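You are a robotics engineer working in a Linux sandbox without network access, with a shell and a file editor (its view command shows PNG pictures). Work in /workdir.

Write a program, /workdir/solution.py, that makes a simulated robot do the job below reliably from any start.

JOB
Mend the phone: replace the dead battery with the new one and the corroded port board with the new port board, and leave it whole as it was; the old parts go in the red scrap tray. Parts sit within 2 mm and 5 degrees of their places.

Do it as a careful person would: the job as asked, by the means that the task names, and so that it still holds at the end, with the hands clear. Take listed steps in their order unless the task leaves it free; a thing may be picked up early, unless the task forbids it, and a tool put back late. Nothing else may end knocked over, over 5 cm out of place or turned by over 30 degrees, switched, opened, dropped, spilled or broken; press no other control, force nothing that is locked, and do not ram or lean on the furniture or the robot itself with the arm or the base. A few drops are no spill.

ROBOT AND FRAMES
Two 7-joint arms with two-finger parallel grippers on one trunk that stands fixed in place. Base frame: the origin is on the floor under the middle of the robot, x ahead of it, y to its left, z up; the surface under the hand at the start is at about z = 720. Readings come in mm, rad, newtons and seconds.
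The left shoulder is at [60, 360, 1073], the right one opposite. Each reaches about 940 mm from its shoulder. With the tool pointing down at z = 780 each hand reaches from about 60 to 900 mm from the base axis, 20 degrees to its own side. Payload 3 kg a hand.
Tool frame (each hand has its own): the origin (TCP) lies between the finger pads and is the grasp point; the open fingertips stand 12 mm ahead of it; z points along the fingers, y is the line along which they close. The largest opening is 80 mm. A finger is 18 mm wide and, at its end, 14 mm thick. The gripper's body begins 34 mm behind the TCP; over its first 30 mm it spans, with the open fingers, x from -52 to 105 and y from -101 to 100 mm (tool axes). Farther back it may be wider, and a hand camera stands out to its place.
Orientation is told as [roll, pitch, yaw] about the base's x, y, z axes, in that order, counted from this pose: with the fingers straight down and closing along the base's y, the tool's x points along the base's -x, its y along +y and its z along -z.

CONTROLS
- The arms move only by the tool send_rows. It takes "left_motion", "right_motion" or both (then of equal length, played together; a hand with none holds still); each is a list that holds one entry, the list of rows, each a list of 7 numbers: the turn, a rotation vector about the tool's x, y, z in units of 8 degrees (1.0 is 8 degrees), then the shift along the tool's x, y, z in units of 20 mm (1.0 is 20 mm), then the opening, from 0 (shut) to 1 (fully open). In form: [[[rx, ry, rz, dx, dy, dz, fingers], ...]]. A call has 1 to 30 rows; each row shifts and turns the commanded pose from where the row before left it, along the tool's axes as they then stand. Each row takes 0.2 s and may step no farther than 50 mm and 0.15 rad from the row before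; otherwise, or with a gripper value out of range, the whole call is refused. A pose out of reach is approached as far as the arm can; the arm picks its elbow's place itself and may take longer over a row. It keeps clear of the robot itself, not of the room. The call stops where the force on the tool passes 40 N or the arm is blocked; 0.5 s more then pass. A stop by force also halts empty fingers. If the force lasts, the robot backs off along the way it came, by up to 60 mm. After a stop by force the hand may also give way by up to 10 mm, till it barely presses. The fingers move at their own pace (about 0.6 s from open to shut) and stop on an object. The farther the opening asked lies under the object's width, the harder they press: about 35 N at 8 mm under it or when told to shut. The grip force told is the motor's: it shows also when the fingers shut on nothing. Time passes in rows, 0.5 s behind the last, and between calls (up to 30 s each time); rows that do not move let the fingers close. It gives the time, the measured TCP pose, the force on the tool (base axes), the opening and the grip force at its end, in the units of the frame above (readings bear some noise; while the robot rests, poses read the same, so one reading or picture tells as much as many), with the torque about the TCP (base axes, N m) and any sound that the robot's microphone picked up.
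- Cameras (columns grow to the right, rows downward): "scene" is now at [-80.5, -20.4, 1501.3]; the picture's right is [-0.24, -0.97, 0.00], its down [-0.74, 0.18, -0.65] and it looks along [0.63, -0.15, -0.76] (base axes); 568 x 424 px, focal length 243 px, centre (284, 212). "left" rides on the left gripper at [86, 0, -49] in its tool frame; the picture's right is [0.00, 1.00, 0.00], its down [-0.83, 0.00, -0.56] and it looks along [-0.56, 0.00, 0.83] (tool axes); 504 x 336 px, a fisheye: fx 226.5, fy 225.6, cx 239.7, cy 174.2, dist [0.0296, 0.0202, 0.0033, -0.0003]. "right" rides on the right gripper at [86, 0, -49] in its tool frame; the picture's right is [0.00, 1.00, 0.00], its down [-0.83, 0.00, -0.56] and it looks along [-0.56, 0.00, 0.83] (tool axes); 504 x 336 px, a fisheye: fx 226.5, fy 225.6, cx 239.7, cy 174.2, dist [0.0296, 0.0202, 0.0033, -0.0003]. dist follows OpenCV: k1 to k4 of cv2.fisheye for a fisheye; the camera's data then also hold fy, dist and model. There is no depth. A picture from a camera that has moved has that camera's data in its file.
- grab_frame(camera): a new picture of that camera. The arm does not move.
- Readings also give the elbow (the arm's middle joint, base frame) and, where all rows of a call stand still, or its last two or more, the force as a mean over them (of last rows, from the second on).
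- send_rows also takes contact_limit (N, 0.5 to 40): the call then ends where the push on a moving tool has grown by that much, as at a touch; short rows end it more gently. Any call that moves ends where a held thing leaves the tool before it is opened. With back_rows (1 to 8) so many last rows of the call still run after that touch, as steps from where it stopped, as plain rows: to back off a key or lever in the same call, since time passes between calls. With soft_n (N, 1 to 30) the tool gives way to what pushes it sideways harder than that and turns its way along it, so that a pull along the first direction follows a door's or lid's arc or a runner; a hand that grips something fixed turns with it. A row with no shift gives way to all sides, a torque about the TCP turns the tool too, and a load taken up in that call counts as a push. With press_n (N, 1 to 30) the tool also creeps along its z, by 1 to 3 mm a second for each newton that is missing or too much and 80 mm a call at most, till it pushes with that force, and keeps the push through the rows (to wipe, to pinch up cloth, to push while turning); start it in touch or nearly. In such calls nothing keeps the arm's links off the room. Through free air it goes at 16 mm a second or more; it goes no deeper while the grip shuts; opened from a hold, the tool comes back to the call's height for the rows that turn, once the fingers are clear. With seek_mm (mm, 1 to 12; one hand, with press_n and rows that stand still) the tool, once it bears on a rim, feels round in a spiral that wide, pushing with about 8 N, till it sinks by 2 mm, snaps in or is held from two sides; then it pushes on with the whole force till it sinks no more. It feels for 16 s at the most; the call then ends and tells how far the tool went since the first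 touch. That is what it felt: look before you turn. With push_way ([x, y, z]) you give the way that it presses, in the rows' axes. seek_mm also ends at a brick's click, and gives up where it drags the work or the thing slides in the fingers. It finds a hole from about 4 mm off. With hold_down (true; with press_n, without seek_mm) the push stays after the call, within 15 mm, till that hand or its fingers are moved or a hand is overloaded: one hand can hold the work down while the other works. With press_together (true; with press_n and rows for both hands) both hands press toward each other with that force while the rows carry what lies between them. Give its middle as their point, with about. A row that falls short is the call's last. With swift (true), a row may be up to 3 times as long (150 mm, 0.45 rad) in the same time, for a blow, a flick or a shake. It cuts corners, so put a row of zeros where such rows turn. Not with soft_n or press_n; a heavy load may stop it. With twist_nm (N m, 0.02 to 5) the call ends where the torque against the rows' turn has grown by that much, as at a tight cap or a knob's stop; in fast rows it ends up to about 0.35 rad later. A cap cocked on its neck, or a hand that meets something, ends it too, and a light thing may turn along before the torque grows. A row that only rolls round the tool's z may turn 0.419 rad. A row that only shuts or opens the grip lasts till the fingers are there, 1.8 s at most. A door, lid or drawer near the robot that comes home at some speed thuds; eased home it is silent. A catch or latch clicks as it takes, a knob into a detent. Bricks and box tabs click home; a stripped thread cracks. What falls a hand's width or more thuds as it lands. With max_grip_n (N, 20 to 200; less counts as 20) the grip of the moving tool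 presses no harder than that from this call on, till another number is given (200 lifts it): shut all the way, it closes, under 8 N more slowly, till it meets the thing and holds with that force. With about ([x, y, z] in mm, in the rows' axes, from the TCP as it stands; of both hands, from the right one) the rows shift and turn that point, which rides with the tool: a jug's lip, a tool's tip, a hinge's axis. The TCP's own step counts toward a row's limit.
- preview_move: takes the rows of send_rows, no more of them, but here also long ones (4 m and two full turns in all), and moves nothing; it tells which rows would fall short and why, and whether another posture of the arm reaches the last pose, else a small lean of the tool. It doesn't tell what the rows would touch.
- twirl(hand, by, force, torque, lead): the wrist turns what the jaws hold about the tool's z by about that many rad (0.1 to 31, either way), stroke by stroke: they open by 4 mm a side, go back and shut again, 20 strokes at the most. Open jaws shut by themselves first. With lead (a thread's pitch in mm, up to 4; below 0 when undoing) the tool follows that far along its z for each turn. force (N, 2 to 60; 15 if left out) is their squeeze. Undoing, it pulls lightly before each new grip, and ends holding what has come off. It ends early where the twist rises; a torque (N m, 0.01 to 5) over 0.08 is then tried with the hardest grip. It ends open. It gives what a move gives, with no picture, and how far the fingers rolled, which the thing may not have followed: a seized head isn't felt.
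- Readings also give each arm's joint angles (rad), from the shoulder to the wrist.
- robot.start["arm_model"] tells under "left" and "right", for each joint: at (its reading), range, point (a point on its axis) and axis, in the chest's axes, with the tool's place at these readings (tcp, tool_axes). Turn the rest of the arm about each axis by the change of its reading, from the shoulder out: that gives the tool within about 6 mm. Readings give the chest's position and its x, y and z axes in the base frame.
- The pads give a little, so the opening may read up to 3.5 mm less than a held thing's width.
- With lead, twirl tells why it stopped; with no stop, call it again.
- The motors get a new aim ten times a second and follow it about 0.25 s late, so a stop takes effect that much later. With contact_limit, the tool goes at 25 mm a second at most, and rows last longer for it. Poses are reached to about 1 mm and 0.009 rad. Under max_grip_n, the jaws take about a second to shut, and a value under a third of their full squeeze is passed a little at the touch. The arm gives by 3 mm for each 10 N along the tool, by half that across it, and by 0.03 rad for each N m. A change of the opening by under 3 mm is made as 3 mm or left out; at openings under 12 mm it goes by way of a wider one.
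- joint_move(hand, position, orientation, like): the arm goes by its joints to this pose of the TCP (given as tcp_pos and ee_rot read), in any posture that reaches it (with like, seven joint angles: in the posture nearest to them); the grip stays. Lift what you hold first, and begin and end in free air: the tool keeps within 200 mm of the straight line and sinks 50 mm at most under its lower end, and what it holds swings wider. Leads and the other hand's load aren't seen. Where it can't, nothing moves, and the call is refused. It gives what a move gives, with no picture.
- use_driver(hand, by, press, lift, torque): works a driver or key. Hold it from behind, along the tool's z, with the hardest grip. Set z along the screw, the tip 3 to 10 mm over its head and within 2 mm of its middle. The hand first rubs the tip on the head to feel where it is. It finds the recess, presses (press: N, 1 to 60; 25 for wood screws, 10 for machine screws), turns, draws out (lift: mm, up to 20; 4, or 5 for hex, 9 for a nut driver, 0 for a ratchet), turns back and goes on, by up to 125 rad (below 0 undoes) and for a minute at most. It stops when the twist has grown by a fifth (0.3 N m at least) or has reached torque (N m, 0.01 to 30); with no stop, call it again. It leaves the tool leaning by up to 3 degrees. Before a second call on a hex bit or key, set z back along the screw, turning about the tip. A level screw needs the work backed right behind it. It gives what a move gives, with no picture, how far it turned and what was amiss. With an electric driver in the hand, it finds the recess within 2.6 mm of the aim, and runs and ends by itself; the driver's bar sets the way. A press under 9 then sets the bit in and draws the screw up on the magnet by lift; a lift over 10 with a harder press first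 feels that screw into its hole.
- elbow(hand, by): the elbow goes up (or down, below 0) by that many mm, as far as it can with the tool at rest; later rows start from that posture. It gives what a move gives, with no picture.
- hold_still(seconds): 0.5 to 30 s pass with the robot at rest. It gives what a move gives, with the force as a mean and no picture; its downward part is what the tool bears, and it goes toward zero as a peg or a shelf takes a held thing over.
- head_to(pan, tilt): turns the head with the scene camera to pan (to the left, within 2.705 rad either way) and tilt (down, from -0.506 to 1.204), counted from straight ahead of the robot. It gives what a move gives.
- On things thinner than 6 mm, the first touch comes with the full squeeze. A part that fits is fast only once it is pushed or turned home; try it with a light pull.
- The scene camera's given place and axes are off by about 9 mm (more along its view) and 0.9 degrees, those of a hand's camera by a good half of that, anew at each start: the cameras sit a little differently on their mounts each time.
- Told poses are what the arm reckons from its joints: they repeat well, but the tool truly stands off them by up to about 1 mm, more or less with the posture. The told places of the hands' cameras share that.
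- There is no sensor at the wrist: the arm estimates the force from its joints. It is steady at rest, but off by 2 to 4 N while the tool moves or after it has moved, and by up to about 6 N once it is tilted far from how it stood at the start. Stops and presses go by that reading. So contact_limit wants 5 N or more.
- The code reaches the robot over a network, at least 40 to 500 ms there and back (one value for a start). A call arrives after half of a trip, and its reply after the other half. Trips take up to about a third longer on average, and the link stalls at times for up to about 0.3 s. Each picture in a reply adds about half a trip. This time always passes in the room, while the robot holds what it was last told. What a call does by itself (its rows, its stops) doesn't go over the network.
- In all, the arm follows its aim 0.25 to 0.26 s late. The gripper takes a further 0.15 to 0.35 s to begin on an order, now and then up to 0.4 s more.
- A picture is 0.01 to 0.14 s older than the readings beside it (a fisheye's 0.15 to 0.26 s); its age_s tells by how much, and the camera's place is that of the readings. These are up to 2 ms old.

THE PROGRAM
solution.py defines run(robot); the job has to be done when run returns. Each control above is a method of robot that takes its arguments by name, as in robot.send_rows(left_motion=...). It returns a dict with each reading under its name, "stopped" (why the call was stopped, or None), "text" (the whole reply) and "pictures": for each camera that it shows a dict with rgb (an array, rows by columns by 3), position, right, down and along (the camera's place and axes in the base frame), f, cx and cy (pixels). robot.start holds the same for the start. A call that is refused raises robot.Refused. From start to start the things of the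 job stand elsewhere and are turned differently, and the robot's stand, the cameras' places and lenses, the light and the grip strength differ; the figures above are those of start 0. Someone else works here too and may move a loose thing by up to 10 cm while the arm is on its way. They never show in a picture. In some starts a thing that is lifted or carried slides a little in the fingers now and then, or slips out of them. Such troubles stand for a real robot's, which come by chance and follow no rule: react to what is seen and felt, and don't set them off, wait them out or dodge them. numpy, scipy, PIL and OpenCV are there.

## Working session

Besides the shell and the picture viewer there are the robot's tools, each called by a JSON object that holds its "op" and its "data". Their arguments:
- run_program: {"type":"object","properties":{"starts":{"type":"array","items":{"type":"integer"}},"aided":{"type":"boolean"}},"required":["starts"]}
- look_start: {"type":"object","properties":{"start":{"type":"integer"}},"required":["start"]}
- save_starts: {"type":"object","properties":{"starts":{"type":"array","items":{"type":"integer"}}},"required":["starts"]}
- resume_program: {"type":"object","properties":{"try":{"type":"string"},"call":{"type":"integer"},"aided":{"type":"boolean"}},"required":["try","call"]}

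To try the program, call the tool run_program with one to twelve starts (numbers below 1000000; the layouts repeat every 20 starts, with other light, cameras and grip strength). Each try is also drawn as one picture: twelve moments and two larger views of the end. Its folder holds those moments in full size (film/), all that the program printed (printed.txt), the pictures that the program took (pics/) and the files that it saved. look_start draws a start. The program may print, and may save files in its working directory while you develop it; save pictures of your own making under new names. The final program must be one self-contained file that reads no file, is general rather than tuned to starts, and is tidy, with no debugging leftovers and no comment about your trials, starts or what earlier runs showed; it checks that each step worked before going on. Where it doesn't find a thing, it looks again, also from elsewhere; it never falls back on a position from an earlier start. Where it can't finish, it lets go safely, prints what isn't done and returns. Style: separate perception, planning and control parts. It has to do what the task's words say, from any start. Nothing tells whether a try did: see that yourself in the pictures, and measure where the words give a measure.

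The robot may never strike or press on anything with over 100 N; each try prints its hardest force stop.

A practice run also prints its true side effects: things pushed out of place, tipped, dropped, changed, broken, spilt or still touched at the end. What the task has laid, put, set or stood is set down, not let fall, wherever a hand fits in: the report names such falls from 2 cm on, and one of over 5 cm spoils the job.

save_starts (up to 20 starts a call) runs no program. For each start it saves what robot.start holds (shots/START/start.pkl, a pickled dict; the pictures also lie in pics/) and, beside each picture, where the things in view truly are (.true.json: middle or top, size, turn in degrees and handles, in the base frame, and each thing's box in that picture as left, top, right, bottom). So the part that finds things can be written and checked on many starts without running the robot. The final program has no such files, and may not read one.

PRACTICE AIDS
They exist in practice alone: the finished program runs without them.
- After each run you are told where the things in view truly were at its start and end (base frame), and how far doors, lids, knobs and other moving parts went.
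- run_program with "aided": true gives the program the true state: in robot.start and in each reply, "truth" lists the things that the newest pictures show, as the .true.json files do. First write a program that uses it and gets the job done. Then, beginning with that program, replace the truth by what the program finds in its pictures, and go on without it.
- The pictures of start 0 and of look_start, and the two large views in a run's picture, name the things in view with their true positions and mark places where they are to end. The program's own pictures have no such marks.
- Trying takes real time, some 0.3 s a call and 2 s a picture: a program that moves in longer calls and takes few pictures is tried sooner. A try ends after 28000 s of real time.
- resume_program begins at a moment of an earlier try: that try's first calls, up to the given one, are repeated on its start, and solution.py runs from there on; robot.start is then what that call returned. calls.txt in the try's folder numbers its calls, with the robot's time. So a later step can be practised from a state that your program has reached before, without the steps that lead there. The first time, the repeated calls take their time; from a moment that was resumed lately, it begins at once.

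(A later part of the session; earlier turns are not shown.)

```bash
cd /workdir; cat src/c_*.py
```

```text
# ======================================================================================
# Perception
# ======================================================================================

NOMINAL_MOUNT = np.array([[0, -0.8272, -0.5619, 86], [1, 0, 0, 0],
                          [0, -0.5619, 0.8272, -49], [0, 0, 0, 1]])
FISHEYE_RIM = 1.03      # angle off the axis at which the lens's picture ends
FAINT_EDGE = 5.0        # grey levels; a weaker step counts as no edge
FLAT = (0, 1, 5)        # freedoms of a thing that lies on a known surface: x, y, yaw
UPRIGHT = (0, 1, 2, 5)
FREE = (0, 1, 2, 3, 4, 5)
LIKELY, SURE, CLEAR = 0.5, 0.65, 0.8    # scores of a sighting
WORK_AREA, WORK_RADIUS = pose(600, 0, TABLE), 520       # the table within the arms' reach
TOP_THICKNESS = 35.0
STRAY = 130.0           # how far from its last place a thing is looked for in one picture


class View:
    """A picture, the pose of its camera, and the boxes that block part of its sight."""

    def __init__(self, picture, tool=None, mount=None, blockers=()):
        self.rgb = picture["rgb"].astype(np.float32)
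        self.focal = np.array([picture["f"], picture.get("fy", picture["f"])])
        self.centre = np.array([picture["cx"], picture["cy"]])
        self.distortion = picture["dist"] if picture.get("model") == "fisheye" else None
        self.tool, self.blockers = tool, list(blockers)
        if tool is None:
            self.camera = np.eye(4)
            self.camera[:3] = np.transpose([picture[key] for key in
                                            ("right", "down", "along", "position")])
        else:
            self.camera = tool @ mount

    def project(self, points, camera=None):
        local = transform(inverse(self.camera if camera is None else camera), points)
        if self.distortion is None:
            return self.centre + self.focal * local[..., :2] / np.maximum(local[..., 2:], 1)
        radius = np.linalg.norm(local[..., :2], axis=-1, keepdims=True) + 1e-9
        angle = np.arctan2(radius, local[..., 2:])
        bent = angle * np.polyval([*self.distortion[::-1], 1], angle ** 2)
        return self.centre + self.focal * local[..., :2] * bent / radius

    def sees(self, points, blockers=()):
        """Which points lie inside the picture with no box in front of them."""
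        pixels = self.project(points)
        seen = np.all((pixels > 3) & (pixels < np.array(self.rgb.shape[1::-1]) - 4), axis=-1)
        eye = self.camera[:3, 3]
        seen &= unit(points - eye) @ self.camera[:3, 2] > np.cos(FISHEYE_RIM)
        for solid in [*self.blockers, *blockers]:
            seen &= ~solid.grown(-1.2).hides(points, eye)
        return seen

    def slid_to(self, place, z):
        """The pose at height z that lies on the same line of sight as place."""
        ray = (place - self.camera)[:3, 3]
        return pose(*ray * (z - place[2, 3]) / ray[2]) @ place

    def sample(self, pixels):
        flat = pixels.reshape(len(pixels), -1, 2).astype(np.float32)
        values = cv2.remap(self.rgb, flat, None, cv2.INTER_CUBIC, borderMode=cv2.BORDER_REPLICATE)
        return values.reshape(*pixels.shape[:-1], 3)

    def from_above(self, grid, z):
        """The picture laid on the level plane at z, and the cells that it covers."""
        points = grid.points(z)
        return self.sample(self.project(points)), self.sees(points)


@dataclass
class Grid:
    """Square cells round a centre; the first index runs along x, the second along y."""
    centre: np.ndarray
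    radius: float
    cell: float

    @property
    def half(self):
        return int(np.ceil(self.radius / self.cell))

    def points(self, z):
        steps = np.arange(-self.half, self.half + 1) * self.cell
        x, y = np.meshgrid(self.centre[0] + steps, self.centre[1] + steps, indexing="ij")
        return np.dstack([x, y, np.full_like(x, z)])

    def index(self, points):
        cells = np.rint((points[..., :2] - self.centre[:2]) / self.cell).astype(int) + self.half
        cells = np.clip(cells, 0, 2 * self.half)
        return cells[..., 0], cells[..., 1]


@dataclass
class Sighting:
    pose: np.ndarray
    score: float        # share of the visible model edges that the pictures bear out


def candidates(view, model, guess, radius, swing=np.pi, count=4):
    """Rough poses of a level thing within radius and swing of guess, by matching its edges."""
    centre = guess[:3, 3]
    range_to = np.linalg.norm(view.camera[:3, 3] - centre)
    cell = max(min(model.radius / 28, 4), 0.6 * range_to / view.focal[0])
    places = Grid(centre, radius, cell)
    border = int(model.radius / cell) + 2
    area = Grid(centre, (places.half + border - 0.5) * cell, cell)

    @cache
    def layer(level):
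        return view.from_above(area, centre[2] + level * 2 * cell)

    @cache
    def slopes(colour, level):
        image, seen = layer(level)
        mixed = image @ np.float32(LIGHT if colour == ANY else colour)
        smooth = cv2.GaussianBlur(mixed, (0, 0), 1.1)
        slope = np.array(np.gradient(smooth)) * ndimage.binary_erosion(seen, border_value=1)
        return slope / (np.hypot(*slope) + np.float32(3))

    spots = []
    for edge in model.edges:
        stride = max(1, round(2.5 * cell / edge.spacing))
        spots += [(edge.colour, round(point[2] / (2 * cell)), point[:2], normal[:2])
                  for point, normal in zip(edge.points[::stride, -1], edge.normals[::stride])]
    swing = min(swing, np.pi / 2) if model.symmetric else swing
    size, yaws = 2 * places.half + 1, yaw_of(guess) + np.arange(-swing, swing, np.pi / 48)
    scores = np.zeros((len(yaws), size, size), np.float32)
    for score, yaw in zip(scores, yaws):
        turn = pose(yaw=yaw)[:2, :2]
        for colour, level, point, normal in spots:
            i, j = np.rint(turn @ point / cell).astype(int) + border
            slope = slopes(colour, level)[:, i:i + size, j:j + size]
            step = np.einsum("c,cij->ij", np.float32(-turn @ normal), slope)
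            score += np.abs(step) if colour == ANY else step
    found, points = [], places.points(centre[2])
    for _ in range(count):
        k, i, j = np.unravel_index(scores.argmax(), scores.shape)
        found.append(pose(*points[i, j], yaws[k]))
        scores[np.abs(wrapped(yaws - yaws[k])) < 0.5,
               max(i - 4, 0):i + 5, max(j - 4, 0):j + 5] = -np.inf
    return found


@dataclass
class EdgeMatches:
    """Model points, and for each the spot across its edge where the picture's step lies."""
    points: np.ndarray
    pixels: np.ndarray
    normals: np.ndarray
    weights: np.ndarray

    def misses(self, view, frame, camera=None):
        offsets = view.project(transform(frame, self.points), camera) - self.pixels
        return np.sum(offsets * self.normals, axis=1)


def match_edges(view, model, frame, reach):
    """Search reach pixels to both sides of each visible model edge for its step in colour."""
    eye = transform(inverse(frame), view.camera[:3, 3])
    points = np.concatenate([edge.silhouette(eye) for edge in model.edges])
    outward = np.concatenate([edge.normals for edge in model.edges])
    colours = np.concatenate([[edge.colour] * len(edge.normals) for edge in model.edges])
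    seen = view.sees(transform(frame, points), placed(model.solids, frame))
    if not seen.any():
        return EdgeMatches(np.zeros((0, 3)), np.zeros((0, 2)), np.zeros((0, 2)), np.zeros(0))
    points, outward, colours = points[seen], outward[seen], colours[seen]
    pixels, ahead, outside = (view.project(transform(frame, points + 0.3 * step))
                              for step in (0, np.cross([0, 0, 1], outward), outward))
    along = unit(ahead - pixels)
    across = along[:, ::-1] * [1, -1]
    across *= np.sign(np.sum((outside - pixels) * across, axis=1, keepdims=True))
    offsets = np.arange(-reach - 2, reach + 2.01, 0.25)
    strips = (pixels[:, None, None] + across[:, None, None] * offsets[:, None, None]
              + along[:, None, None] * np.arange(-1.5, 2)[:, None])
    profiles = view.sample(strips).mean(axis=2)
    drops = -12 * ndimage.gaussian_filter1d(profiles, 2.5, axis=1, order=1, mode="nearest")
    steps = np.where(colours.any(axis=1, keepdims=True), np.einsum("nsc,nc->ns", drops, colours),
                     np.linalg.norm(drops, axis=-1))
    before, middle, after = steps[:, 7:-9], steps[:, 8:-8], steps[:, 9:-7]
    peaks = np.where((middle >= before) & (middle > after), middle, 0)
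    rows = np.arange(len(peaks))
    chosen = np.argmax(peaks * (1 - 0.4 * (offsets[8:-8] / reach) ** 2), axis=1)
    left, top, right = before[rows, chosen], middle[rows, chosen], after[rows, chosen]
    fine = np.clip(0.5 * (right - left) / (2 * top - left - right + 1e-9), -1, 1)
    found = pixels + across * (offsets[8:-8][chosen] + 0.25 * fine)[:, None]
    weights = np.clip((peaks[rows, chosen] - FAINT_EDGE) / (2 * FAINT_EDGE), 0, 1)
    return EdgeMatches(points, found, across, weights)


def agreement(views, matches, model, frame):
    hits = np.concatenate([(np.abs(match.misses(view, frame)) < 1) & (match.weights > 0)
                           for view, match in zip(views, matches)])
    enough = (0.3 if model.seat is None else 0.5) * len(model.spots) * len(views)
    return hits.sum() / max(len(hits), enough)


def nudged(frame, values, freedoms=FREE):
    """The pose moved in its own axes; turns count in hundredths of a radian."""
    full = np.zeros(6)
    full[list(freedoms)] = values
    return frame @ motion(full[:3], full[3:] / 100)


def fit(views, model, guess, freedoms=FLAT, reaches=(6, 3, 1.5), damping=0.1):
    """Refine a thing's pose till its edges lie on those in the pictures."""
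    frame = guess
    for reach in reaches:
        matches = [match_edges(view, model, frame, reach) for view in views]

        def residuals(values):
            moved = nudged(frame, values, freedoms)
            return np.concatenate([damping * values] + [match.weights * match.misses(view, moved)
                                                        for view, match in zip(views, matches)])

        solution = least_squares(residuals, np.zeros(len(freedoms)), loss="cauchy",
                                 f_scale=reach / 3, xtol=1e-4, ftol=1e-4)
        frame = nudged(frame, solution.x, freedoms)
    return Sighting(frame, agreement(views, matches, model, frame))


def best(sightings):
    return max(sightings, key=lambda sighting: sighting.score)


def detect(views, model, guess, radius, swing=np.pi, freedoms=FLAT):
    """The best sighting of a level thing within radius and swing of guess."""
    return best(fit(views, model, rough, freedoms, (5, 3, 1.5))
                for rough in candidates(views[0], model, guess, radius, swing))


def shows_tint(view, part, place):
    points = transform(place, inner_patch(part))
    colours = view.sample(view.project(points))[view.sees(points)]
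    return len(colours) > 0 and np.median(colours @ part.tint) >= 0


def shows_blanks(view, part, place):
    lightest = 0
    for blank in part.blanks:
        points = transform(place, blank)
        image = view.sample(view.project(points))
        mottling = np.std(cv2.GaussianBlur(image, (0, 0), 0.8) - cv2.GaussianBlur(image, (0, 0), 2))
        dark, light = np.percentile(image.mean(axis=-1), (5, 95))
        if not view.sees(points).all() or mottling > 3 or dark < 1.25 * lightest:
            return False
        lightest = light
    return True


def shows_face(views, part, place):
    """Whether the inside of a part's outline looks as it should.

    The outline itself is the same for a part's two faces, and for an old part and a new one.
    """
    if not any(shows_tint(view, part, place) and shows_blanks(view, part, place) for view in views):
        return False
    return part.upturned or fit(views, markings(part), place, reaches=[1.5]).score > 0.4


def fit_mount(views, model, guess, mount):
    """Where a camera truly sits on its hand, from several views of a thing at a known height."""
    frame = guess
    starts = [detect([view], model, guess, 35, 0.15, FREE).pose for view in views]
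    for reach in (4, 3, 1.5, 1.5):
        matches = [match_edges(view, model, start, reach) for view, start in zip(views, starts)]

        def residuals(values):
            moved, seat = nudged(frame, values[6:], FLAT), nudged(mount, values[:6])
            return np.concatenate([0.1 * values] + [
                match.weights * match.misses(view, moved, view.tool @ seat)
                for view, match in zip(views, matches)])

        values = least_squares(residuals, np.zeros(9), loss="soft_l1", f_scale=0.4).x
        frame, mount = nudged(frame, values[6:], FLAT), nudged(mount, values[:6])
        starts = [frame] * len(views)
        for view in views:
            view.camera = view.tool @ mount
    return mount, Sighting(frame, agreement(views, matches, model, frame))


class Bench:
    """What is known of the bench: where each thing lies and where the table is bare."""

    def __init__(self, view):
        """Take stock from a picture of the whole bench."""
        found = {}
        for thing in (*HOLDERS, LEAFLET):
            model = CLOSED_PHONE if thing is PHONE else thing
            sighting = detect([view], model, WORK_AREA, WORK_RADIUS, freedoms=UPRIGHT)
            if sighting.score > {PHONE: CLEAR, LEAFLET: LIKELY}.get(thing, SURE):
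                found[thing] = sighting.pose
            elif thing is not LEAFLET:
                raise Failed(f"the {thing.name} is not in sight")
        # How large the things look tells how high the camera truly is over the table.
        error = np.median([place[2, 3] for place in found.values()]) - TABLE
        self.places = {thing: raised(view.slid_to(place, TABLE + error), -error)
                       for thing, place in found.items()}
        view.camera = raised(view.camera, -error)
        self.grid = Grid(self.places[PHONE][:2, 3].copy(), 420, 4)
        self.margins = ndimage.distance_transform_edt(self._bare_table(view)) * self.grid.cell
        self.places.update({part: self.seat(part)
                            for part in (COVER, COIL, SPEAKER, DEAD_BATTERY, OLD_BOARD)})
        on_mat = pose(*self.places[MAT][:2, 3], TABLE + MAT.height, yaw_of(self.places[PHONE]))
        self.places.update({NEW_BATTERY: on_mat, NEW_BOARD: on_mat})

    def _bare_table(self, view):
        """The cells of the patch that has the colour of the table round the holders."""
        image, seen = view.from_above(self.grid, TABLE)
        points = self.grid.points(TABLE)
        known = np.any([holder.solids[0].grown(18).carried(self.places[holder]).holds(points)
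                        for holder in HOLDERS], axis=0)
        border = ndimage.binary_dilation(known, iterations=4) & ~known
        tone = np.log(cv2.GaussianBlur(image, (0, 0), 1).clip(0) + 10)
        tone -= np.median(tone[border], axis=0)
        matching = seen & (np.ptp(tone, axis=-1) < 0.1) & (np.abs(tone.mean(axis=-1)) < 0.35)
        patches, _ = ndimage.label(ndimage.binary_opening(matching | known, iterations=2))
        table = patches == np.bincount(patches[border & matching]).argmax()
        table = ndimage.binary_closing(table, iterations=2)
        # The side of the table's top that faces the camera looks like more table.
        rays = points - [0, 0, TOP_THICKNESS] - view.camera[:3, 3]
        return table & table[self.grid.index(points + rays / rays[..., 2:] * TOP_THICKNESS)]

    def margin(self, points):
        """How far points keep from the table's edge and from unknown things on it."""
        return self.margins[self.grid.index(points)].min()

    def before_leaflet(self, points):
        """How far points keep in front of the leaflet's foot, where the hand has little room."""
        if LEAFLET not in self.places:
            return np.inf
        return -transform(inverse(self.places[LEAFLET]), points)[:, 1].max()

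    def solids(self, without=None, berth=0.0, nor=()):
        """The room that the things take up, widened by berth."""
        left_out = [without and self.face(without), *nor]
        return [solid.grown(thing.berth).grown([berth, berth, 0])
                for thing, place in self.places.items() if thing not in left_out
                for solid in placed(thing.solids, place)]

    def seat(self, part):
        return self.places[PHONE] @ part.seat

    def face(self, thing):
        """The model of a thing that is the way up that it was last seen."""
        return thing if thing in self.places else thing.reverse

    def lying_on(self, holder):
        room = box(holder.width, holder.length, -5, 60).carried(self.places[holder])
        return [part for part, place in self.places.items()
                if part.seat is not None and room.holds(place[:3, 3])]

    def neighbours(self, part):
        """The loose parts that may have strayed up to this one."""
        kept = [other for holder in HOLDERS for other in self.lying_on(holder)]
        return [other for other, place in self.places.items()
                if other.seat is not None and other not in (part, *kept)
                and apart(place, self.places[part]) < part.radius + other.radius + STRAY]

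    def looks_of(self, holder):
        """A holder's model, partly hidden by what lies on it."""
        into = inverse(self.places[holder])
        return replace(holder, solids=holder.solids + [
            part.solids[0].carried(into @ self.places[part]) for part in self.lying_on(holder)])

    def rested(self, part, place):
        """The pose of a part that lies level on whatever is under place."""
        seat, place = self.seat(part), levelled(place)
        if alike(place, seat):
            return at_height(place, seat[2, 3])
        under = box(part.width - 4, part.length - 4, -500, 3).carried(place)
        tops = [solid.top for solid in self.solids(without=part) if solid.meets(under)]
        ceiling = min(under.top, TABLE + PHONE.height + 1)
        return at_height(place, max([TABLE] + [top for top in tops if top < ceiling]))

    def shift(self, by):
        """Move the whole map along the table."""
        self.places = {thing: pose(*by) @ place for thing, place in self.places.items()}
        self.grid.centre += by

    def note(self, thing, place):
        """Record a thing's place; what lies on a holder goes along with it."""
        if thing.reverse in self.places:
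            self.places[thing] = self.places.pop(thing.reverse)
        if thing.symmetric and turned(place, self.places[thing]) > np.pi / 2:
            place = place @ pose(yaw=np.pi)
        for part in self.lying_on(thing) if thing in HOLDERS else ():
            self.places[part] = place @ inverse(self.places[thing]) @ self.places[part]
        self.places[thing] = place

    def track(self, views):
        """Follow the holders that the views should show; gives those that are missing there."""
        missing = []
        for holder in HOLDERS:
            last, model = self.places[holder], self.looks_of(holder)
            if np.mean([view.sees(transform(last, holder.spots)) for view in views]) < 0.25:
                continue
            sighting = fit(views, model, last, damping=0.5)
            # A view from the side is too coarse to tell of a small shift.
            if sighting.score > SURE and apart(views[0].camera, last) < holder.radius:
                self.note(holder, sighting.pose)
            elif sighting.score < LIKELY:
                sighting = detect(views, model, last, STRAY, swing=0.5)
                if sighting.score > CLEAR and apart(sighting.pose, last) > 15:
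                    self.note(holder, sighting.pose)
                else:
                    missing.append(holder)
        return missing

    def spot(self, views, thing, guess):
        """The best sighting of a thing at guess or, failing that, round it."""
        if thing in HOLDERS:
            model = self.looks_of(thing)
            sightings = [fit(views, model, guess)]
            if best(sightings).score < CLEAR:
                sightings.append(detect(views, model, guess, STRAY, swing=np.pi / 2))
            return best(sightings)
        self.track(views)
        sightings = [self._measure(views, thing, guess)]
        for height in sorted(TABLE + np.array([5, 20, 37]), key=lambda z: abs(z - guess[2, 3])):
            if best(sightings).score < CLEAR:
                sightings += [self._measure(views, thing, rough) for rough in
                              candidates(views[0], thing, at_height(guess, height), STRAY)]
        return best(sightings)

    def spot_in_any(self, views, part, guess):
        """Of the sightings in each of the views, the one that all of them bear out best."""
        return best(self._measure(views, part, self.spot([view], part, guess).pose)
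                    for view in views)

    def _measure(self, views, part, guess):
        """A part near guess: at rest on what is under it, unless the views tell otherwise."""
        free = fit(views, part, fit(views, part, guess, UPRIGHT).pose, FREE, (4, 2, 1.5))
        flat = fit(views, part, self.rested(part, free.pose), FLAT, (3, 1.5))
        sighting = flat if flat.score > free.score - 0.08 else free
        return sighting if shows_face(views, part, sighting.pose) else Sighting(sighting.pose, 0)
```

```bash
cd /workdir; ls dev; ls runs/042_start610/pics | grep png | tr '\n' ' '; echo; cat src/e_control.py; cat src/b_models.py
```

```text
au.py
base.py
build.sh
cache_b0.pkl
cache_b1.pkl
cache_b10.pkl
cache_b11.pkl
cache_b12.pkl
cache_b13.pkl
cache_b14.pkl
cache_b15.pkl
cache_b16.pkl
cache_b17.pkl
cache_b18.pkl
cache_b19.pkl
cache_b2.pkl
cache_b3.pkl
cache_b4.pkl
cache_b5.pkl
cache_b6.pkl
cache_b7.pkl
cache_b8.pkl
cache_b9.pkl
cal0.py
cal1.py
cal2.py
crowd.py
e1.py
e2.py
e3.py
e35.py
e36.py
e37.py
e38.py
e39.py
e4.py
e40.py
e41.py
e42.py
e43.py
e44.py
e45.py
e46.py
e47.py
e5.py
e6.py
e7.py
ed.py
flip.py
fp.py
fp2.py
fp3.py
g1.py
g10.py
g11.py
g2.py
g3.py
g4.py
g5.py
g6.py
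g7.py
g8.py
g9.py
h1.py
h2.py
h3.py
h4.py
h5.py
h6.py
hooks.py
i1.py
i2.py
i3.py
i4.py
i5.py
j1.py
j2.py
j3.py
j4.py
k1.py
k2.py
k3.py
k4.py
k5.py
k6.py
lg.sh
m0.npy
mc0.py
mc1.py
mc2.py
mc3.py
mkres.py
moved.py
mv.py
o0.txt
o1.txt
orth.py
pv.py
res.py
s1.py
s10.py
s11.py
s2.py
s3.py
s4.py
s5.py
s6.py
s7.py
s8.py
s9.py
slides.py
stress.py
sum.sh
sv.py
t1.py
t2.py
t3.py
t4.py
t5.py
t6.py
t7.py
t8.py
t9.py
t_drag.py
tw.py
tw2.py
u1.py
u2.py
vis.py
x0.npy
x1.py
x2.py
000_left.png 000_right.png 000_scene.png 007_scene.png 013_right.png 016_right.png 020_right.png 024_right.png 027_right.png 031_right.png 035_right.png 046_right.png 049_right.png 054_right.png 057_right.png 074_right.png 078_right.png 082_right.png 085_right.png 101_right.png 104_right.png 108_right.png 111_right.png 126_right.png 130_right.png 133_right.png 137_right.png 146_right.png 154_right.png 157_right.png 161_right.png 164_right.png 167_right.png 171_right.png 174_right.png 183_right.png 191_right.png 194_right.png 197_right.png 200_right.png 204_right.png 207_right.png 217_right.png 224_right.png 227_right.png 230_right.png 233_right.png 236_right.png 240_right.png 249_right.png 259_right.png 262_right.png 265_right.png 269_right.png 278_right.png 285_right.png 288_right.png 301_right.png 304_right.png 307_right.png 310_right.png 320_right.png 326_right.png 329_right.png 341_right.png 344_right.png 347_right.png 350_right.png 360_right.png 366_right.png 369_right.png 384_right.png 387_right.png 390_right.png 393_right.png 397_right.png 400_right.png 403_right.png 406_right.png 409_right.png 412_right.png 416_right.png 419_right.png 422_right.png 425_right.png 428_right.png 432_right.png 435_right.png 438_right.png 441_right.png 444_right.png 447_right.png 451_right.png 454_right.png 458_right.png 461_right.png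 464_right.png 467_right.png 470_right.png 
# ======================================================================================
# Control
# ======================================================================================

ROW_SHIFT, ROW_TURN, ROWS_PER_CALL = 20.0, np.radians(8), 30
FREE_STEP, CARRY_STEP = 40.0, 25.0      # the longest row of an empty hand, and of a laden one
TOUCH_FORCE, GUARD_FORCE, DRAG_FORCE, GRIP_FORCE, PUSH_FORCE = 6, 10, 15, 20, 29
GIVE_ACROSS = 0.15      # mm for each newton
STANDOFF = 7.0          # the last stretch before a touch, which is crept


class Arm:
    """One arm: where it is told to be (aim), where it is (tool) and what it feels and hears."""

    def __init__(self, robot, side):
        self.robot, self.side = robot, side
        self.reach = Reach(robot.start, side)
        self.mount, self.height_error, self.calibrated = NOMINAL_MOUNT, 0.0, False
        self.grip, self.heard, self.stuck = None, "", False
        self._read(robot.start)
        self.aim, self.aim_opening = self.tool, WIDEST

    def _read(self, reply):
        turn = Rotation.from_euler("xyz", reply[f"{self.side}_ee_rot"]).as_rotvec()
        told = motion(reply[f"{self.side}_tcp_pos"], turn) @ FINGERS_DOWN
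        self.tool = raised(told, -self.height_error)
        self.opening = reply[f"{self.side}_opening"]
        self.force = np.array(reply[f"{self.side}_ft_force"])
        self.reach.note_wrist(self.tool, reply[f"{self.side}_joint angles"][-1])
        self.heard += str(reply.get("heard", ""))

    def _order(self, control, **arguments):
        """Call one of the robot's controls; gives why it stopped early, or None."""
        try:
            reply = control(**arguments)
        except self.robot.Refused as refusal:
            raise Mishap(f"the robot refused a move: {refusal}") from refusal
        self._read(reply)
        return reply["stopped"]

    def _follow(self, waypoints, **options):
        """Play one row for each waypoint; gives why the robot stopped early, or None."""
        for begin in range(0, len(waypoints), ROWS_PER_CALL):
            rows, aims = [], [self.aim]
            for waypoint in waypoints[begin:begin + ROWS_PER_CALL]:
                step = inverse(aims[-1]) @ waypoint
                # Rows count in hundredths, so each one takes up what the last left over.
                row = np.round([*turn_of(step) / ROW_TURN, *step[:3, 3] / ROW_SHIFT], 2)
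                aims.append(aims[-1] @ motion(row[3:] * ROW_SHIFT, row[:3] * ROW_TURN))
                rows.append([*row.tolist(), float(self.aim_opening / WIDEST)])
            stop = self._order(self.robot.send_rows, **{f"{self.side}_motion": [rows]}, **options)
            self.aim = aims[-1]
            if stop:
                nearest = min(aims, key=lambda aim: distance(aim, self.tool))
                on_line = "row's line" in stop and apart(nearest, self.tool) < 1.5
                self.aim = at_height(nearest, self.tool[2, 3]) if on_line else self.tool
                return stop
            if distance(self.aim, self.tool) > 30:
                self._give_up_aim()
        return None

    def _give_up_aim(self):
        self.aim, self.stuck = self.tool, True
        raise Mishap(f"the {self.side} hand fell short of its aim")

    def swing_to(self, tool):
        """Go by the joints, which brings the elbow up and frees an arm that is at their ends."""
        told = raised(tool, self.height_error) @ FINGERS_DOWN
        stop = self._order(self.robot.joint_move, hand=self.side, position=told[:3, 3].tolist(),
                           orientation=Rotation.from_matrix(told[:3, :3]).as_euler("xyz").tolist(),
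                           like=self.robot.start[f"{self.side}_joint angles"])
        self.aim, self.stuck = self.tool if stop else tool, False
        if stop:
            raise Mishap(f"the {self.side} hand was {stop}")

    def load(self):
        """What the hand holds, in the tool's frame."""
        return placed(self.grip.part.solids, inverse(self.grip.hold)) if self.grip else []

    def solids(self):
        """The hand and its load, with the room that the fingers are about to sweep."""
        narrow, wide = sorted([self.opening, self.aim_opening])
        return hand_solids(wide, narrow) + self.load()

    def move(self, *targets, step=FREE_STEP):
        """Move through free air from target to target, easing in and out."""
        waypoints = [waypoint for start, end in zip((self.aim, *targets), targets)
                     for waypoint in self.reach.path(start, end, step, eased=True)]
        goal = targets[-1]
        for _ in range(3):
            stop = self._follow([*waypoints, goal])
            if stop:
                raise Mishap(f"the {self.side} hand was {stop}")
            if distance(goal, self.tool) < 3 and turned(goal, self.tool) < 0.025:
                return
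            self.aim = self.tool
            waypoints = self.reach.path(self.aim, goal, 10)
        self._give_up_aim()

    def creep(self, depth, step=0.6, force=TOUCH_FORCE):
        """Go straight down by depth or till something is touched; true if it was."""
        waypoints = self.reach.path(self.aim, raised(self.aim, -depth), step)
        return bool(self._follow(waypoints, contact_limit=force))

    def descend(self, target, beyond=0.0, within=1.5):
        """From above, line up on target and come down on it; true if something was touched."""
        near = raised(target, STANDOFF)
        depth = self.tool[2, 3] - near[2, 3]
        if depth > 8 and self.creep(depth, step=3, force=GUARD_FORCE):
            return True
        self.move(near, step=10)
        for _ in range(4):
            error = (near - self.tool)[:3, 3]
            if np.abs(error[:2]).max() <= within:
                break
            self._follow([pose(*0.6 * error[:2]) @ self.aim])
        return self.creep((self.aim[2, 3] + self.tool[2, 3]) / 2 - target[2, 3] + beyond)

    def open_to(self, width, rise=0.0):
        self.aim_opening = min(width, WIDEST)
        self._follow([raised(self.aim, rise)] * 3)
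        self.grip = None

    def close(self):
        self.aim_opening = 0
        self._follow([self.aim] * 4, max_grip_n=GRIP_FORCE)

    def holds(self):
        return self.grip is not None and abs(self.opening - self.grip.width) < 5

    def check_grip(self):
        if not self.holds():
            raise Mishap(f"the {self.grip.part.name} is not held; the fingers are "
                         f"{self.opening:.0f} mm apart")

    def slide(self, shift):
        """From a touch, move along the table while pressing lightly on what was touched."""
        self._follow(self.reach.path(self.aim, shift @ self.aim, 3), contact_limit=DRAG_FORCE,
                     press_n=TOUCH_FORCE, push_way=(-self.aim[2, :3]).tolist())
        self.aim = at_height(self.aim, self.tool[2, 3])

    def push_till_snap(self):
        """From a touch, push straight down ever harder, then ease off; true if a catch took."""
        rest, way, self.heard = self.force, [self.aim], ""
        while "snap" not in self.heard and self.force[2] < PUSH_FORCE and len(way) < 11:
            sideways = np.clip(GIVE_ACROSS * (self.force - rest)[:2], -0.8, 0.8)
            if self._follow([pose(*sideways, -1.8) @ self.aim]):
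                break
            way.append(self.aim)
        self._follow(way[::-1])
        return "snap" in self.heard

    def set_height(self, height):
        """From now on, count the tool's present height as this one. The camera's stays."""
        error = self.tool[2, 3] - height
        self.height_error += error
        self.tool, self.aim = raised(self.tool, -error), raised(self.aim, -error)
        self.mount = raised(self.mount, -error)

    def look(self):
        """A view from the hand's camera once it is at rest; the fingers and their load block it."""
        for _ in range(3):
            before = self.tool
            self._follow([self.aim])
            if distance(before, self.tool) < 0.5:
                break
        picture = self.robot.grab_frame(camera=self.side)["pictures"][self.side]
        fingers = [solid.grown(2.5) for solid in finger_solids(self.opening)]
        return View(picture, self.tool, self.mount, placed(fingers + self.load(), self.tool))


# ======================================================================================
# Models. A thing's origin is the middle of its underside; x runs across the phone, y toward
# its camera end. An edge is told by a mix of red, green and blue that is higher inside it.
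# ======================================================================================

TABLE = 720.0       # each arm counts its heights so that the table's top lies here
TEAL, BLUE, WARM, RED = (-1, 0.5, 0.5), (-1, 0, 1), (1, 0, -1), (1, -1, 0)
GREEN, YELLOW, LIGHT, DARK = (-1, 1, 0), (0, 1, -1), (0.3, 0.3, 0.3), (-0.3, -0.3, -0.3)
ANY = (0, 0, 0)     # for an edge that may be any step in colour


@dataclass
class Edge:
    points: np.ndarray      # spots along the edge by corners of its cross-section by 3
    normals: np.ndarray
    colour: tuple
    spacing: float

    def silhouette(self, eye):
        """At each spot, the corner of the cross-section that looks outermost from eye."""
        rays = self.points - eye
        spread = np.einsum("nkc,nc->nk", rays, self.normals) / np.maximum(-rays[..., 2], 1)
        return self.points[np.arange(len(rays)), spread.argmax(axis=1)]


@dataclass(eq=False)
class Model:
    name: str
    size: tuple
    edges: list
    solids: list = None         # the room that it takes up; its bounding box if left out
    berth: float = 0.0          # the hand keeps this much farther off
    seat: np.ndarray = None     # where a part belongs in the phone
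    catch: bool = False         # it snaps into its seat
    symmetric: bool = False     # it looks the same after half a turn
    tint: tuple = ANY           # a mix of red, green and blue that is positive on most of it
    blanks: tuple = ()          # patches on it that are each of one shade, the darkest first
    reverse: "Model" = None     # the same part turned over
    upturned: bool = False

    def __post_init__(self):
        self.width, self.length, self.height = self.size
        self.solids = self.solids or [box(self.width, self.length, 0, self.height)]
        self.spots = np.concatenate([edge.points[:, -1] for edge in self.edges])
        self.radius = np.linalg.norm(self.spots[:, :2], axis=1).max()


def edge_through(spots, normals, section, colour, spacing):
    """section is a height, or the (inset, height) corners of the side from the bottom up."""
    corners = [(0, section)] if np.isscalar(section) else section
    points = [[(*(spot - inset * normal), z) for inset, z in corners]
              for spot, normal in zip(spots, normals)]
    return [Edge(np.array(points), np.pad(normals, ((0, 0), (0, 1))), colour, spacing)]


def line(start, end, section, colour, spacing=2.0):
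    """A straight edge with the inside on its left."""
    run = np.subtract(end, start)
    spots = np.linspace(start, end, max(2, round(np.hypot(*run) / spacing) + 1))
    normals = np.tile(unit(run[::-1] * [1, -1]), (len(spots), 1))
    return edge_through(spots, normals, section, colour, spacing)


def rectangle(x0, x1, y0, y1, section, colour, corner=1.0, spacing=1.5, sides="SENW"):
    ends = {"S": ((x0 + corner, y0), (x1 - corner, y0)),
            "E": ((x1, y0 + corner), (x1, y1 - corner)),
            "N": ((x1 - corner, y1), (x0 + corner, y1)),
            "W": ((x0, y1 - corner), (x0, y0 + corner))}
    return [edge for side in sides for edge in line(*ends[side], section, colour, spacing)]


def circle(x, y, radius, z, colour, spacing=2.0):
    angles = np.linspace(0, 2 * np.pi, round(2 * np.pi * radius / spacing), endpoint=False)
    normals = np.column_stack([np.cos(angles), np.sin(angles)])
    return edge_through([x, y] + radius * normals, normals, z, colour, spacing)


def rounded_corners(x, y, radius, section, colour):
    """The four corners of an outline that spans from -x to x and from -y to y."""
    angles = np.radians([angle for angle in np.arange(0, 360, 22.5) if angle % 90])
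    normals = np.column_stack([np.cos(angles), np.sin(angles)])
    spots = np.sign(normals) * [x - radius, y - radius] + radius * normals
    return edge_through(spots, normals, section, colour, 0.4 * radius)


def stripe(start, end, width, z, colour, spacing=2.0):
    side = unit(np.subtract(end, start))[::-1] * [1, -1] * width / 2
    return (line(start + side, end + side, z, colour, spacing)
            + line(end - side, start - side, z, colour, spacing))


def patch(x0, x1, y0, y1, z):
    """A level grid of points."""
    x, y = np.meshgrid(np.linspace(x0, x1, 19), np.linspace(y0, y1, 19))
    return np.dstack([x, y, np.full_like(x, z)])


def inner_patch(part):
    return patch(-0.36, 0.36, -0.36, 0.36, 0.5) * part.size


def cover_edges(z):
    side = [(0, z), (0, z + 6.7), (1.5, z + 8.6)]
    return (rectangle(-29.9, 29.9, -62.9, 62.9, side, TEAL, corner=9, spacing=4)
            + rectangle(-22.7, -5.8, 38.4, 55.2, z + 8.8, DARK, corner=5, spacing=1)
            + circle(0.2, 50.3, 2.1, z + 8.8, WARM, spacing=1.5))


def bridge_edges(length, plate=4.8):
    """The outline of a black plate at this height, with a leg along either side."""
    return (rectangle(-26.5, 26.5, -length / 2, length / 2, [(0, 0.2), (0, 6.2)], DARK,
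                      corner=1.5, spacing=3.5, sides="EW")
            + rectangle(-23, 23, -length / 2, length / 2, [(0, plate), (0, plate + 1.4)], DARK,
                        corner=1.5, spacing=8, sides="NS"))


def board_back_edges(colour):
    """The outline of an upturned port board, with its tab."""
    return (rectangle(-21.8, 21.8, -9.4, 6, 3, colour, spacing=3, sides="SEW")
            + rectangle(-12, 7.6, 6, 9.4, 3, colour, spacing=3, sides="ENW")
            + line((21, 6), (9, 6), 3, colour, 3) + line((-13, 6), (-21, 6), 3, colour, 3))


def leaflet_model():
    """The instruction sheet: white paper with dark panels, leaning back from its foot.

    It stands at the back of the bench, so the hand also keeps out of the room behind it.
    """
    lean = motion(turn=(np.radians(63), 0, 0))
    edges = (rectangle(-210, 210, 2, 220, 0, LIGHT, corner=5, spacing=10, sides="SEW")
             + rectangle(116, 181, 15, 110, 0, DARK, corner=5, spacing=8)
             + rectangle(-203, -104, 10, 112, 0, DARK, corner=5, spacing=10, sides="SE")
             + rectangle(-100, 203, 147, 245, 0, DARK, corner=5, spacing=10, sides="SE"))
    for edge in edges:
        edge.points = transform(lean, edge.points)
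    sheet = box(420, 300, -150, 0, y=150).carried(lean)
    wall = box(1400, 200, 0, 800, y=335)
    return Model("leaflet", (420, 135, 265), edges, [sheet, wall], berth=15)


CLAMP_EDGES = (rectangle(-60, 60, -84.9, 84.9, [(0, 4), (0, 14), (1, 15.3)], DARK, 5, 4)
               + rectangle(-7, 7, 93, 105, [(2, 22), (0, 27), (2, 32)], YELLOW, 2, sides="EW"))
CLAMP_SOLIDS = [box(120, 170, 0, 15.3), box(34, 152, 15, 33), box(18, 32, 16, 36, y=89),
                box(62, 128, 28, 35.5), box(50, 86, 35, 37.1, y=-17), box(50, 30, 35, 37, y=41),
                box(14, 14, 35, 41, x=-14, y=47)]
MAIN_BOARD_EDGES = (rectangle(-25.2, 25.2, 26.2, 56.5, 36.7, BLUE, spacing=2, sides="EW")
                    + rectangle(-3.2, 23, 31, 48, 39.5, WARM, spacing=2, sides="SW")
                    + rectangle(-19.3, -9, 28, 31.3, 38, WARM, corner=1.2, spacing=2))
PHONE = Model("phone", (120, 170, 44), CLAMP_EDGES + MAIN_BOARD_EDGES, CLAMP_SOLIDS)
CLOSED_PHONE = Model("phone", (120, 170, 44), CLAMP_EDGES + cover_edges(35), CLAMP_SOLIDS)
CLAMP_BASE = CLAMP_SOLIDS[0].top

TRAY_FLOOR, TRAY_SIDE = 4.0, [(5, 0), (1, 3.7), (0.6, 28.3)]
TRAY = Model(
    "scrap tray", (130, 150, 28),
    rectangle(-65, 65, -75, 75, TRAY_SIDE, RED, corner=14, spacing=6)
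    + rounded_corners(65, 75, 12.3, TRAY_SIDE, RED),
    [box(130, 150, 0, TRAY_FLOOR), box(4, 150, 0, 28, x=-63), box(4, 150, 0, 28, x=63),
     box(130, 4, 0, 28, y=-73), box(130, 4, 0, 28, y=73)], symmetric=True)
MAT = Model(
    "mat of new parts", (130, 170, 10),
    rectangle(-64.9, 64.9, -84.7, 84.7, [(0, 0), (0, 3)], YELLOW, corner=12, spacing=6),
    [box(130, 170, 0, 3), box(22, 150, 0, 10)], symmetric=True)
LEAFLET = leaflet_model()
HOLDERS = (PHONE, TRAY, MAT)

COVER = Model("back cover", (60, 126, 8.8), cover_edges(0), seat=pose(0, 0, 35), catch=True)
COIL = Model(
    "coil plate", (53, 44, 6.2),
    bridge_edges(44) + circle(0, 0, 19.2, 6.3, WARM) + circle(0, 0, 7.5, 6.3, BLUE),
    seat=pose(0, -6, 35.5), catch=True, symmetric=True)
SPEAKER = Model(
    "loudspeaker", (53, 19, 6.2),
    bridge_edges(19) + rectangle(-4.1, 20.2, -6.65, 6.65, 6.3, LIGHT, corner=2.5, spacing=0.9),
    seat=pose(0, -49, 35.5), catch=True,
    blanks=(patch(-24, -6, -7.5, 7.5, 6.2), patch(-2, 18, -4.5, 4.5, 6.3)))

CELL_SIDE = [(0, 0), (0, 5)]
NEW_BATTERY = Model(
    "new battery", (44, 58, 4.6),
    rectangle(-21.8, 21.8, -28.8, 24, CELL_SIDE, BLUE, spacing=2, sides="SEW")
    + line((21, 23.9), (-7, 23.9), 5, BLUE) + line((-10, 22.3), (-17, 22.3), 5, BLUE, 1)
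    + rectangle(-21.8, 21.8, 24, 29.1, CELL_SIDE, RED, spacing=2, sides="ENW")
    + stripe((-14.7, 12), (-14.7, 16.5), 1.5, 5, LIGHT, 1)
    + stripe((-2.2, 12), (-2.2, 16.5), 1.4, 5, LIGHT, 1),
    seat=COIL.seat, tint=(-1.3, 0, 1))
DEAD_BATTERY = Model(
    "dead battery", (44, 58, 4.6),
    line((-7, 23.9), (21, 23.9), 5, YELLOW)
    + rectangle(-21.8, 21.8, 24, 29.1, CELL_SIDE, YELLOW, spacing=2, sides="ENW")
    + stripe((-15, 0), (15, -25), 2.2, 5, RED) + stripe((15, 0), (-15, -25), 2.2, 5, RED),
    seat=COIL.seat, tint=(1.3, 0, -1))

BOARD_SIDE, SOCKET_SIDE, CHIP_SIDE = [(0, 0.3), (0, 1.4)], [(0, 2.4), (0, 3.3)], [(0, 1.4), (0, 3)]
NEW_BOARD = Model(
    "new port board", (44, 19, 3.3),
    line((21, 6.3), (13.5, 6.3), BOARD_SIDE, RED, 1.5)
    + line((-9.5, 6.3), (-21, 6.3), BOARD_SIDE, RED, 1.5)
    + line((-13, -9.15), (-6.5, -9.15), BOARD_SIDE, RED, 1.5)
    + line((5.5, -9.15), (14, -9.15), BOARD_SIDE, RED, 1.5)
    + rectangle(-22, 21.8, 1, 6.3, BOARD_SIDE, RED, spacing=1, sides="EW")
    + rectangle(-21.8, -14.2, -8.4, 0, SOCKET_SIDE, GREEN, sides="EN")
    + rectangle(-4.9, 4.2, -9.5, -1.9, SOCKET_SIDE, GREEN, sides="ENW")
    + rectangle(14.8, 21.5, -6.4, 0.7, CHIP_SIDE, GREEN, sides="NW")
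    + circle(9.2, -5.1, 2, 2.3, YELLOW, 1.5),
    seat=SPEAKER.seat, tint=(1, -1.25, 0))
OLD_BOARD = Model(
    "corroded port board", (44, 19, 3.3),
    rectangle(-21.8, -14.2, -8.4, 0, SOCKET_SIDE, GREEN)
    + rectangle(-4.9, 4.2, -9.5, -1.9, SOCKET_SIDE, GREEN, sides="S")
    + rectangle(14.8, 21.5, -6.4, 0.7, CHIP_SIDE, DARK, sides="SNW")
    + rectangle(-3.3, 9.3, 5.3, 9.3, [(0, 1.4), (0, 2.4)], DARK, sides="SW")
    + rectangle(-2.5, 8, 6.2, 7.9, 2.5, WARM, sides="NS")
    + circle(9.2, -5.1, 2, 2.3, WARM, 1.5) + circle(-8.4, -2.1, 1.9, 1.6, LIGHT, 1.5)
    + line((-1.5, 4), (-3.3, -1), 1.6, GREEN, 1) + line((14, 1.5), (10.5, 4.6), 1.6, GREEN, 1),
    seat=SPEAKER.seat, tint=(-1, 1.25, 0))


def add_underside(part, edges, blank=False, **looks):
    """Tell how a part looks that has fallen on its back."""
    part.reverse = replace(part, edges=edges, blanks=(inner_patch(part),) if blank else (),
                           reverse=part, upturned=True, **looks)


CELL_BACK = (-21.7, 21.7, -28.7, 28.7, [(0, 0), (0, 4.3)])
add_underside(COVER, rectangle(-29.9, 29.9, -62.9, 62.9, [(0, 2), (0, 8.8)], TEAL, 9, 4))
add_underside(COIL, bridge_edges(44, plate=0), blank=True)
add_underside(SPEAKER, bridge_edges(19, plate=0), blank=True)
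add_underside(NEW_BATTERY, rectangle(*CELL_BACK, BLUE, spacing=2), blank=True, symmetric=True)
add_underside(DEAD_BATTERY, rectangle(*CELL_BACK, ANY, spacing=2), blank=True, symmetric=True)
add_underside(NEW_BOARD, board_back_edges(RED))
add_underside(OLD_BOARD, board_back_edges(YELLOW) + stripe((3.1, 4.8), (3.1, 8), 4.2, 3, LIGHT, 1)
              + circle(-1.9, 7.9, 1, 3, LIGHT, 1) + circle(-17.9, -7.5, 1.5, 3, LIGHT, 1)
              + circle(8.4, -2.1, 1.9, 3, LIGHT, 1) + line((-19, 1), (-18.5, -2.5), 3, LIGHT, 1)
              + rectangle(13, 17.5, -5, 1.8, 3, LIGHT, spacing=1))


@cache
def markings(part):
    """A part's top without its outline."""
    inside = box(part.width - 4, part.length - 4, 0, 20)
    return replace(part, edges=[edge for edge in part.edges if inside.holds(edge.points).any()])
```

```bash
cd /workdir; cat src/a_geometry.py; cat dev/build.sh dev/pv.py; sed -n 1,8p runs/042_start610/calls.txt
```

```text
"""Mend the phone: strip it, scrap the dead battery and corroded port board, rebuild it.

The file has five parts: geometry, models of the things, perception, planning and control,
followed by the job that ties them together. Lengths are in mm, angles in rad, forces in N.
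A pose is a 4 x 4 matrix.
"""
from dataclasses import dataclass, replace
from functools import cache
from itertools import islice, product

import cv2
import numpy as np
from scipy import ndimage
from scipy.optimize import least_squares
from scipy.spatial.transform import Rotation


class Failed(Exception):
    """A step did not work; the message says what was seen or felt."""


class Mishap(Failed):
    """It went wrong in a way that is worth another attempt."""


# ======================================================================================
# Geometry
# ======================================================================================

def pose(x=0.0, y=0.0, z=0.0, yaw=0.0):
    c, s = np.cos(yaw), np.sin(yaw)
    return np.array([[c, -s, 0, x], [s, c, 0, y], [0, 0, 1, z], [0, 0, 0, 1]], float)


def motion(shift=(0, 0, 0), turn=(0, 0, 0)):
    """The pose made of a shift and a rotation vector."""
    result = np.eye(4)
    result[:3, :3] = Rotation.from_rotvec(np.array(turn, float)).as_matrix()
    result[:3, 3] = shift
    return result


def inverse(frame):
    return np.linalg.inv(frame)


def transform(frame, points):
    return np.asarray(points, float) @ frame[:3, :3].T + frame[:3, 3]


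def raised(frame, by):
    return pose(z=by) @ frame


def at_height(frame, z):
    return raised(frame, z - frame[2, 3])


def yaw_of(frame):
    return np.arctan2(frame[1, 0], frame[0, 0])


def levelled(frame):
    return pose(*frame[:3, 3], yaw_of(frame))


def turn_of(frame):
    return Rotation.from_matrix(frame[:3, :3]).as_rotvec()


def distance(one, other):
    return np.linalg.norm(one[:3, 3] - other[:3, 3])


def apart(one, other):
    """Level distance between two poses."""
    return np.linalg.norm(one[:2, 3] - other[:2, 3])


def turned(one, other):
    """The angle between two poses."""
    return np.linalg.norm(turn_of(inverse(one) @ other))


def alike(one, other):
    return apart(one, other) < 3 and turned(one, other) < 0.1


def wrapped(angle):
    return (angle + np.pi) % (2 * np.pi) - np.pi


def unit(vectors):
    return vectors / (np.linalg.norm(vectors, axis=-1, keepdims=True) + 1e-12)


@dataclass
class Box:
    frame: np.ndarray       # at its middle
    half: np.ndarray

    def carried(self, frame):
        return Box(frame @ self.frame, self.half)

    def grown(self, by):
        return Box(self.frame, self.half + by)

    def holds(self, points):
        return np.all(np.abs(transform(inverse(self.frame), points)) < self.half, axis=-1)

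    def hides(self, points, eye):
        start = transform(inverse(self.frame), eye)
        ray = transform(inverse(self.frame), points) - start + 1e-9
        one, other = (-self.half - start) / ray, (self.half - start) / ray
        enters, leaves = np.minimum(one, other).max(-1), np.maximum(one, other).min(-1)
        return (enters < leaves) & (enters < 1) & (leaves > 0)

    def meets(self, other):
        """Whether two boxes overlap: they do unless some axis separates them."""
        gap = other.frame[:3, 3] - self.frame[:3, 3]
        if np.linalg.norm(gap) > np.linalg.norm(self.half) + np.linalg.norm(other.half):
            return False
        mine, theirs = self.frame[:3, :3].T, other.frame[:3, :3].T
        axes = np.vstack([mine, theirs, np.cross(mine[:, None], theirs).reshape(9, 3)])
        widths = np.abs(axes @ mine.T) @ self.half + np.abs(axes @ theirs.T) @ other.half
        return bool(np.all(np.abs(axes @ gap) <= widths + 1e-9))

    @property
    def top(self):
        return self.frame[2, 3] + np.abs(self.frame[2, :3]) @ self.half

    @property
    def bottom(self):
        return 2 * self.frame[2, 3] - self.top


def box(width, length, bottom, top, x=0.0, y=0.0):
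    return Box(pose(x, y, (bottom + top) / 2), np.array([width, length, top - bottom]) / 2)


def placed(boxes, frame):
    return [solid.carried(frame) for solid in boxes]


def collide(ones, others):
    return any(one.meets(other) for one in ones for other in others)


#!/bin/bash
cd /workdir; cat src/[a-f]_*.py "$@" > solution.py; python3 -m py_compile solution.py && wc -l solution.py
import pickle, glob, sys
for f in ('a_geometry','b_models','c_percept','d_plan','e_control','f_job'): exec(open('/workdir/src/%s.py'%f).read())
from vis import save, grid, big, load
np.set_printoptions(suppress=True,linewidth=170,precision=2)
def fingers(T,op):
    return placed([b for s in (1,-1) for b in (box(24,20,-12,14.5,y=s*(op/2+7.5)),box(30,44,-40,-2,y=s*(op/2+20)))],T)
def V(f,mount=NOMINAL_MOUNT):
    P=load('/workdir/runs/'+f+'.pkl'); T=np.eye(4); T[:3,:3]=P['R']; T[:3,3]=P['tcp']
    v=View(P,T,mount,fingers(T,P['open'])); v.P=P; v.name=f; return v
def desc(T): return np.r_[T[:3,3],np.degrees(Rotation.from_matrix(T[:3,:3]).as_euler('xyz'))].round(2)
def draw(v,items,s=3,pad=15,size=None):
    im=big(np.clip(v.rgb,0,255).astype(np.uint8),s); allp=[]
    for m,T in items:
        M=match_edges(v,m,T,1.5); uv=v.project(transform(T,M.points)); allp.append(uv); ok=(abs(M.misses(v,T))<1)&(M.weights>0)
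        for q,o in zip(uv,ok): cv2.circle(im,tuple(np.rint((q+.5)*s-.5).astype(int).tolist()),1,(0,255,0) if o else (255,0,255),-1)
    if size:
        c=np.concatenate(allp); c=(c.max(0)+c.min(0))/2*s if len(c) else np.array([250,170])*s
        im=cv2.getRectSubPix(im,size,tuple(np.rint(c)+.5))
    return im[::-1,::-1]
def peredge(model,obs,usez=True):
    """obs: list of (view,pose). per edge offset and dz"""
    for e in model.edges:
        m=Model('',model.size,[e],model.solids); rows=[];b=[]
        ring=np.ptp(e.normals[:,0])>1
        for v,T in obs:
            M=match_edges(v,m,T,3)
            if not len(M.points): continue
            d=np.linalg.norm(e.points[None,:,-1,:2]-M.points[:,None,:2],axis=2).argmin(1); N=e.normals[d]; r=M.misses(v,T)
            J=[(EdgeMatches(M.points+dd*.1,M.pixels,M.normals,M.weights).misses(v,T)-r)*10 for dd in [N,np.array([0,0,1.])]+([np.array([1.,0,0]),np.array([0,1.,0])] if ring else [])]
            k=M.weights>.3; rows.append(np.array(J).T[k]); b.append(r[k])
        if not rows: print('none'); continue
        A=np.concatenate(rows);b=np.concatenate(b)
        o=least_squares(lambda x:np.r_[A@x+b,x[1]*(.3 if usez else 100)],np.zeros(A.shape[1]),loss='soft_l1',f_scale=.3)
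        print(e.points[:,-1].mean(0).round(1),'ring' if ring else e.normals[0,:2].round(),'off,dz',o.x.round(2),'n',len(b),'res %.2f -> %.2f'%(np.median(abs(b)),np.median(abs(o.fun))))
MODELS={m.name:m for m in (COVER,COIL,SPEAKER,NEW_BATTERY,DEAD_BATTERY,NEW_BOARD,OLD_BOARD,LEAFLET,*HOLDERS)}
def W(run,n,mount=None):
    P=load('/workdir/runs/%s/p%03d.pkl'%(run,n)); v=View(P,P['tool'],P['mount'] if mount is None else mount,[Box(*b) for b in P['blockers']]); v.P=P; return v
def B(v):
    b=Bench.__new__(Bench); b.unseen=[]; b.places={MODELS[k]:p for k,p in v.P['state']['places'].items()}; return b
1 1.0 s send_rows
2 2.5 s joint_move
3 4.2 s send_rows
4 6.1 s joint_move
5 7.4 s head_to
6 7.6 s grab_frame
7 16.2 s joint_move
8 21.2 s send_rows
```

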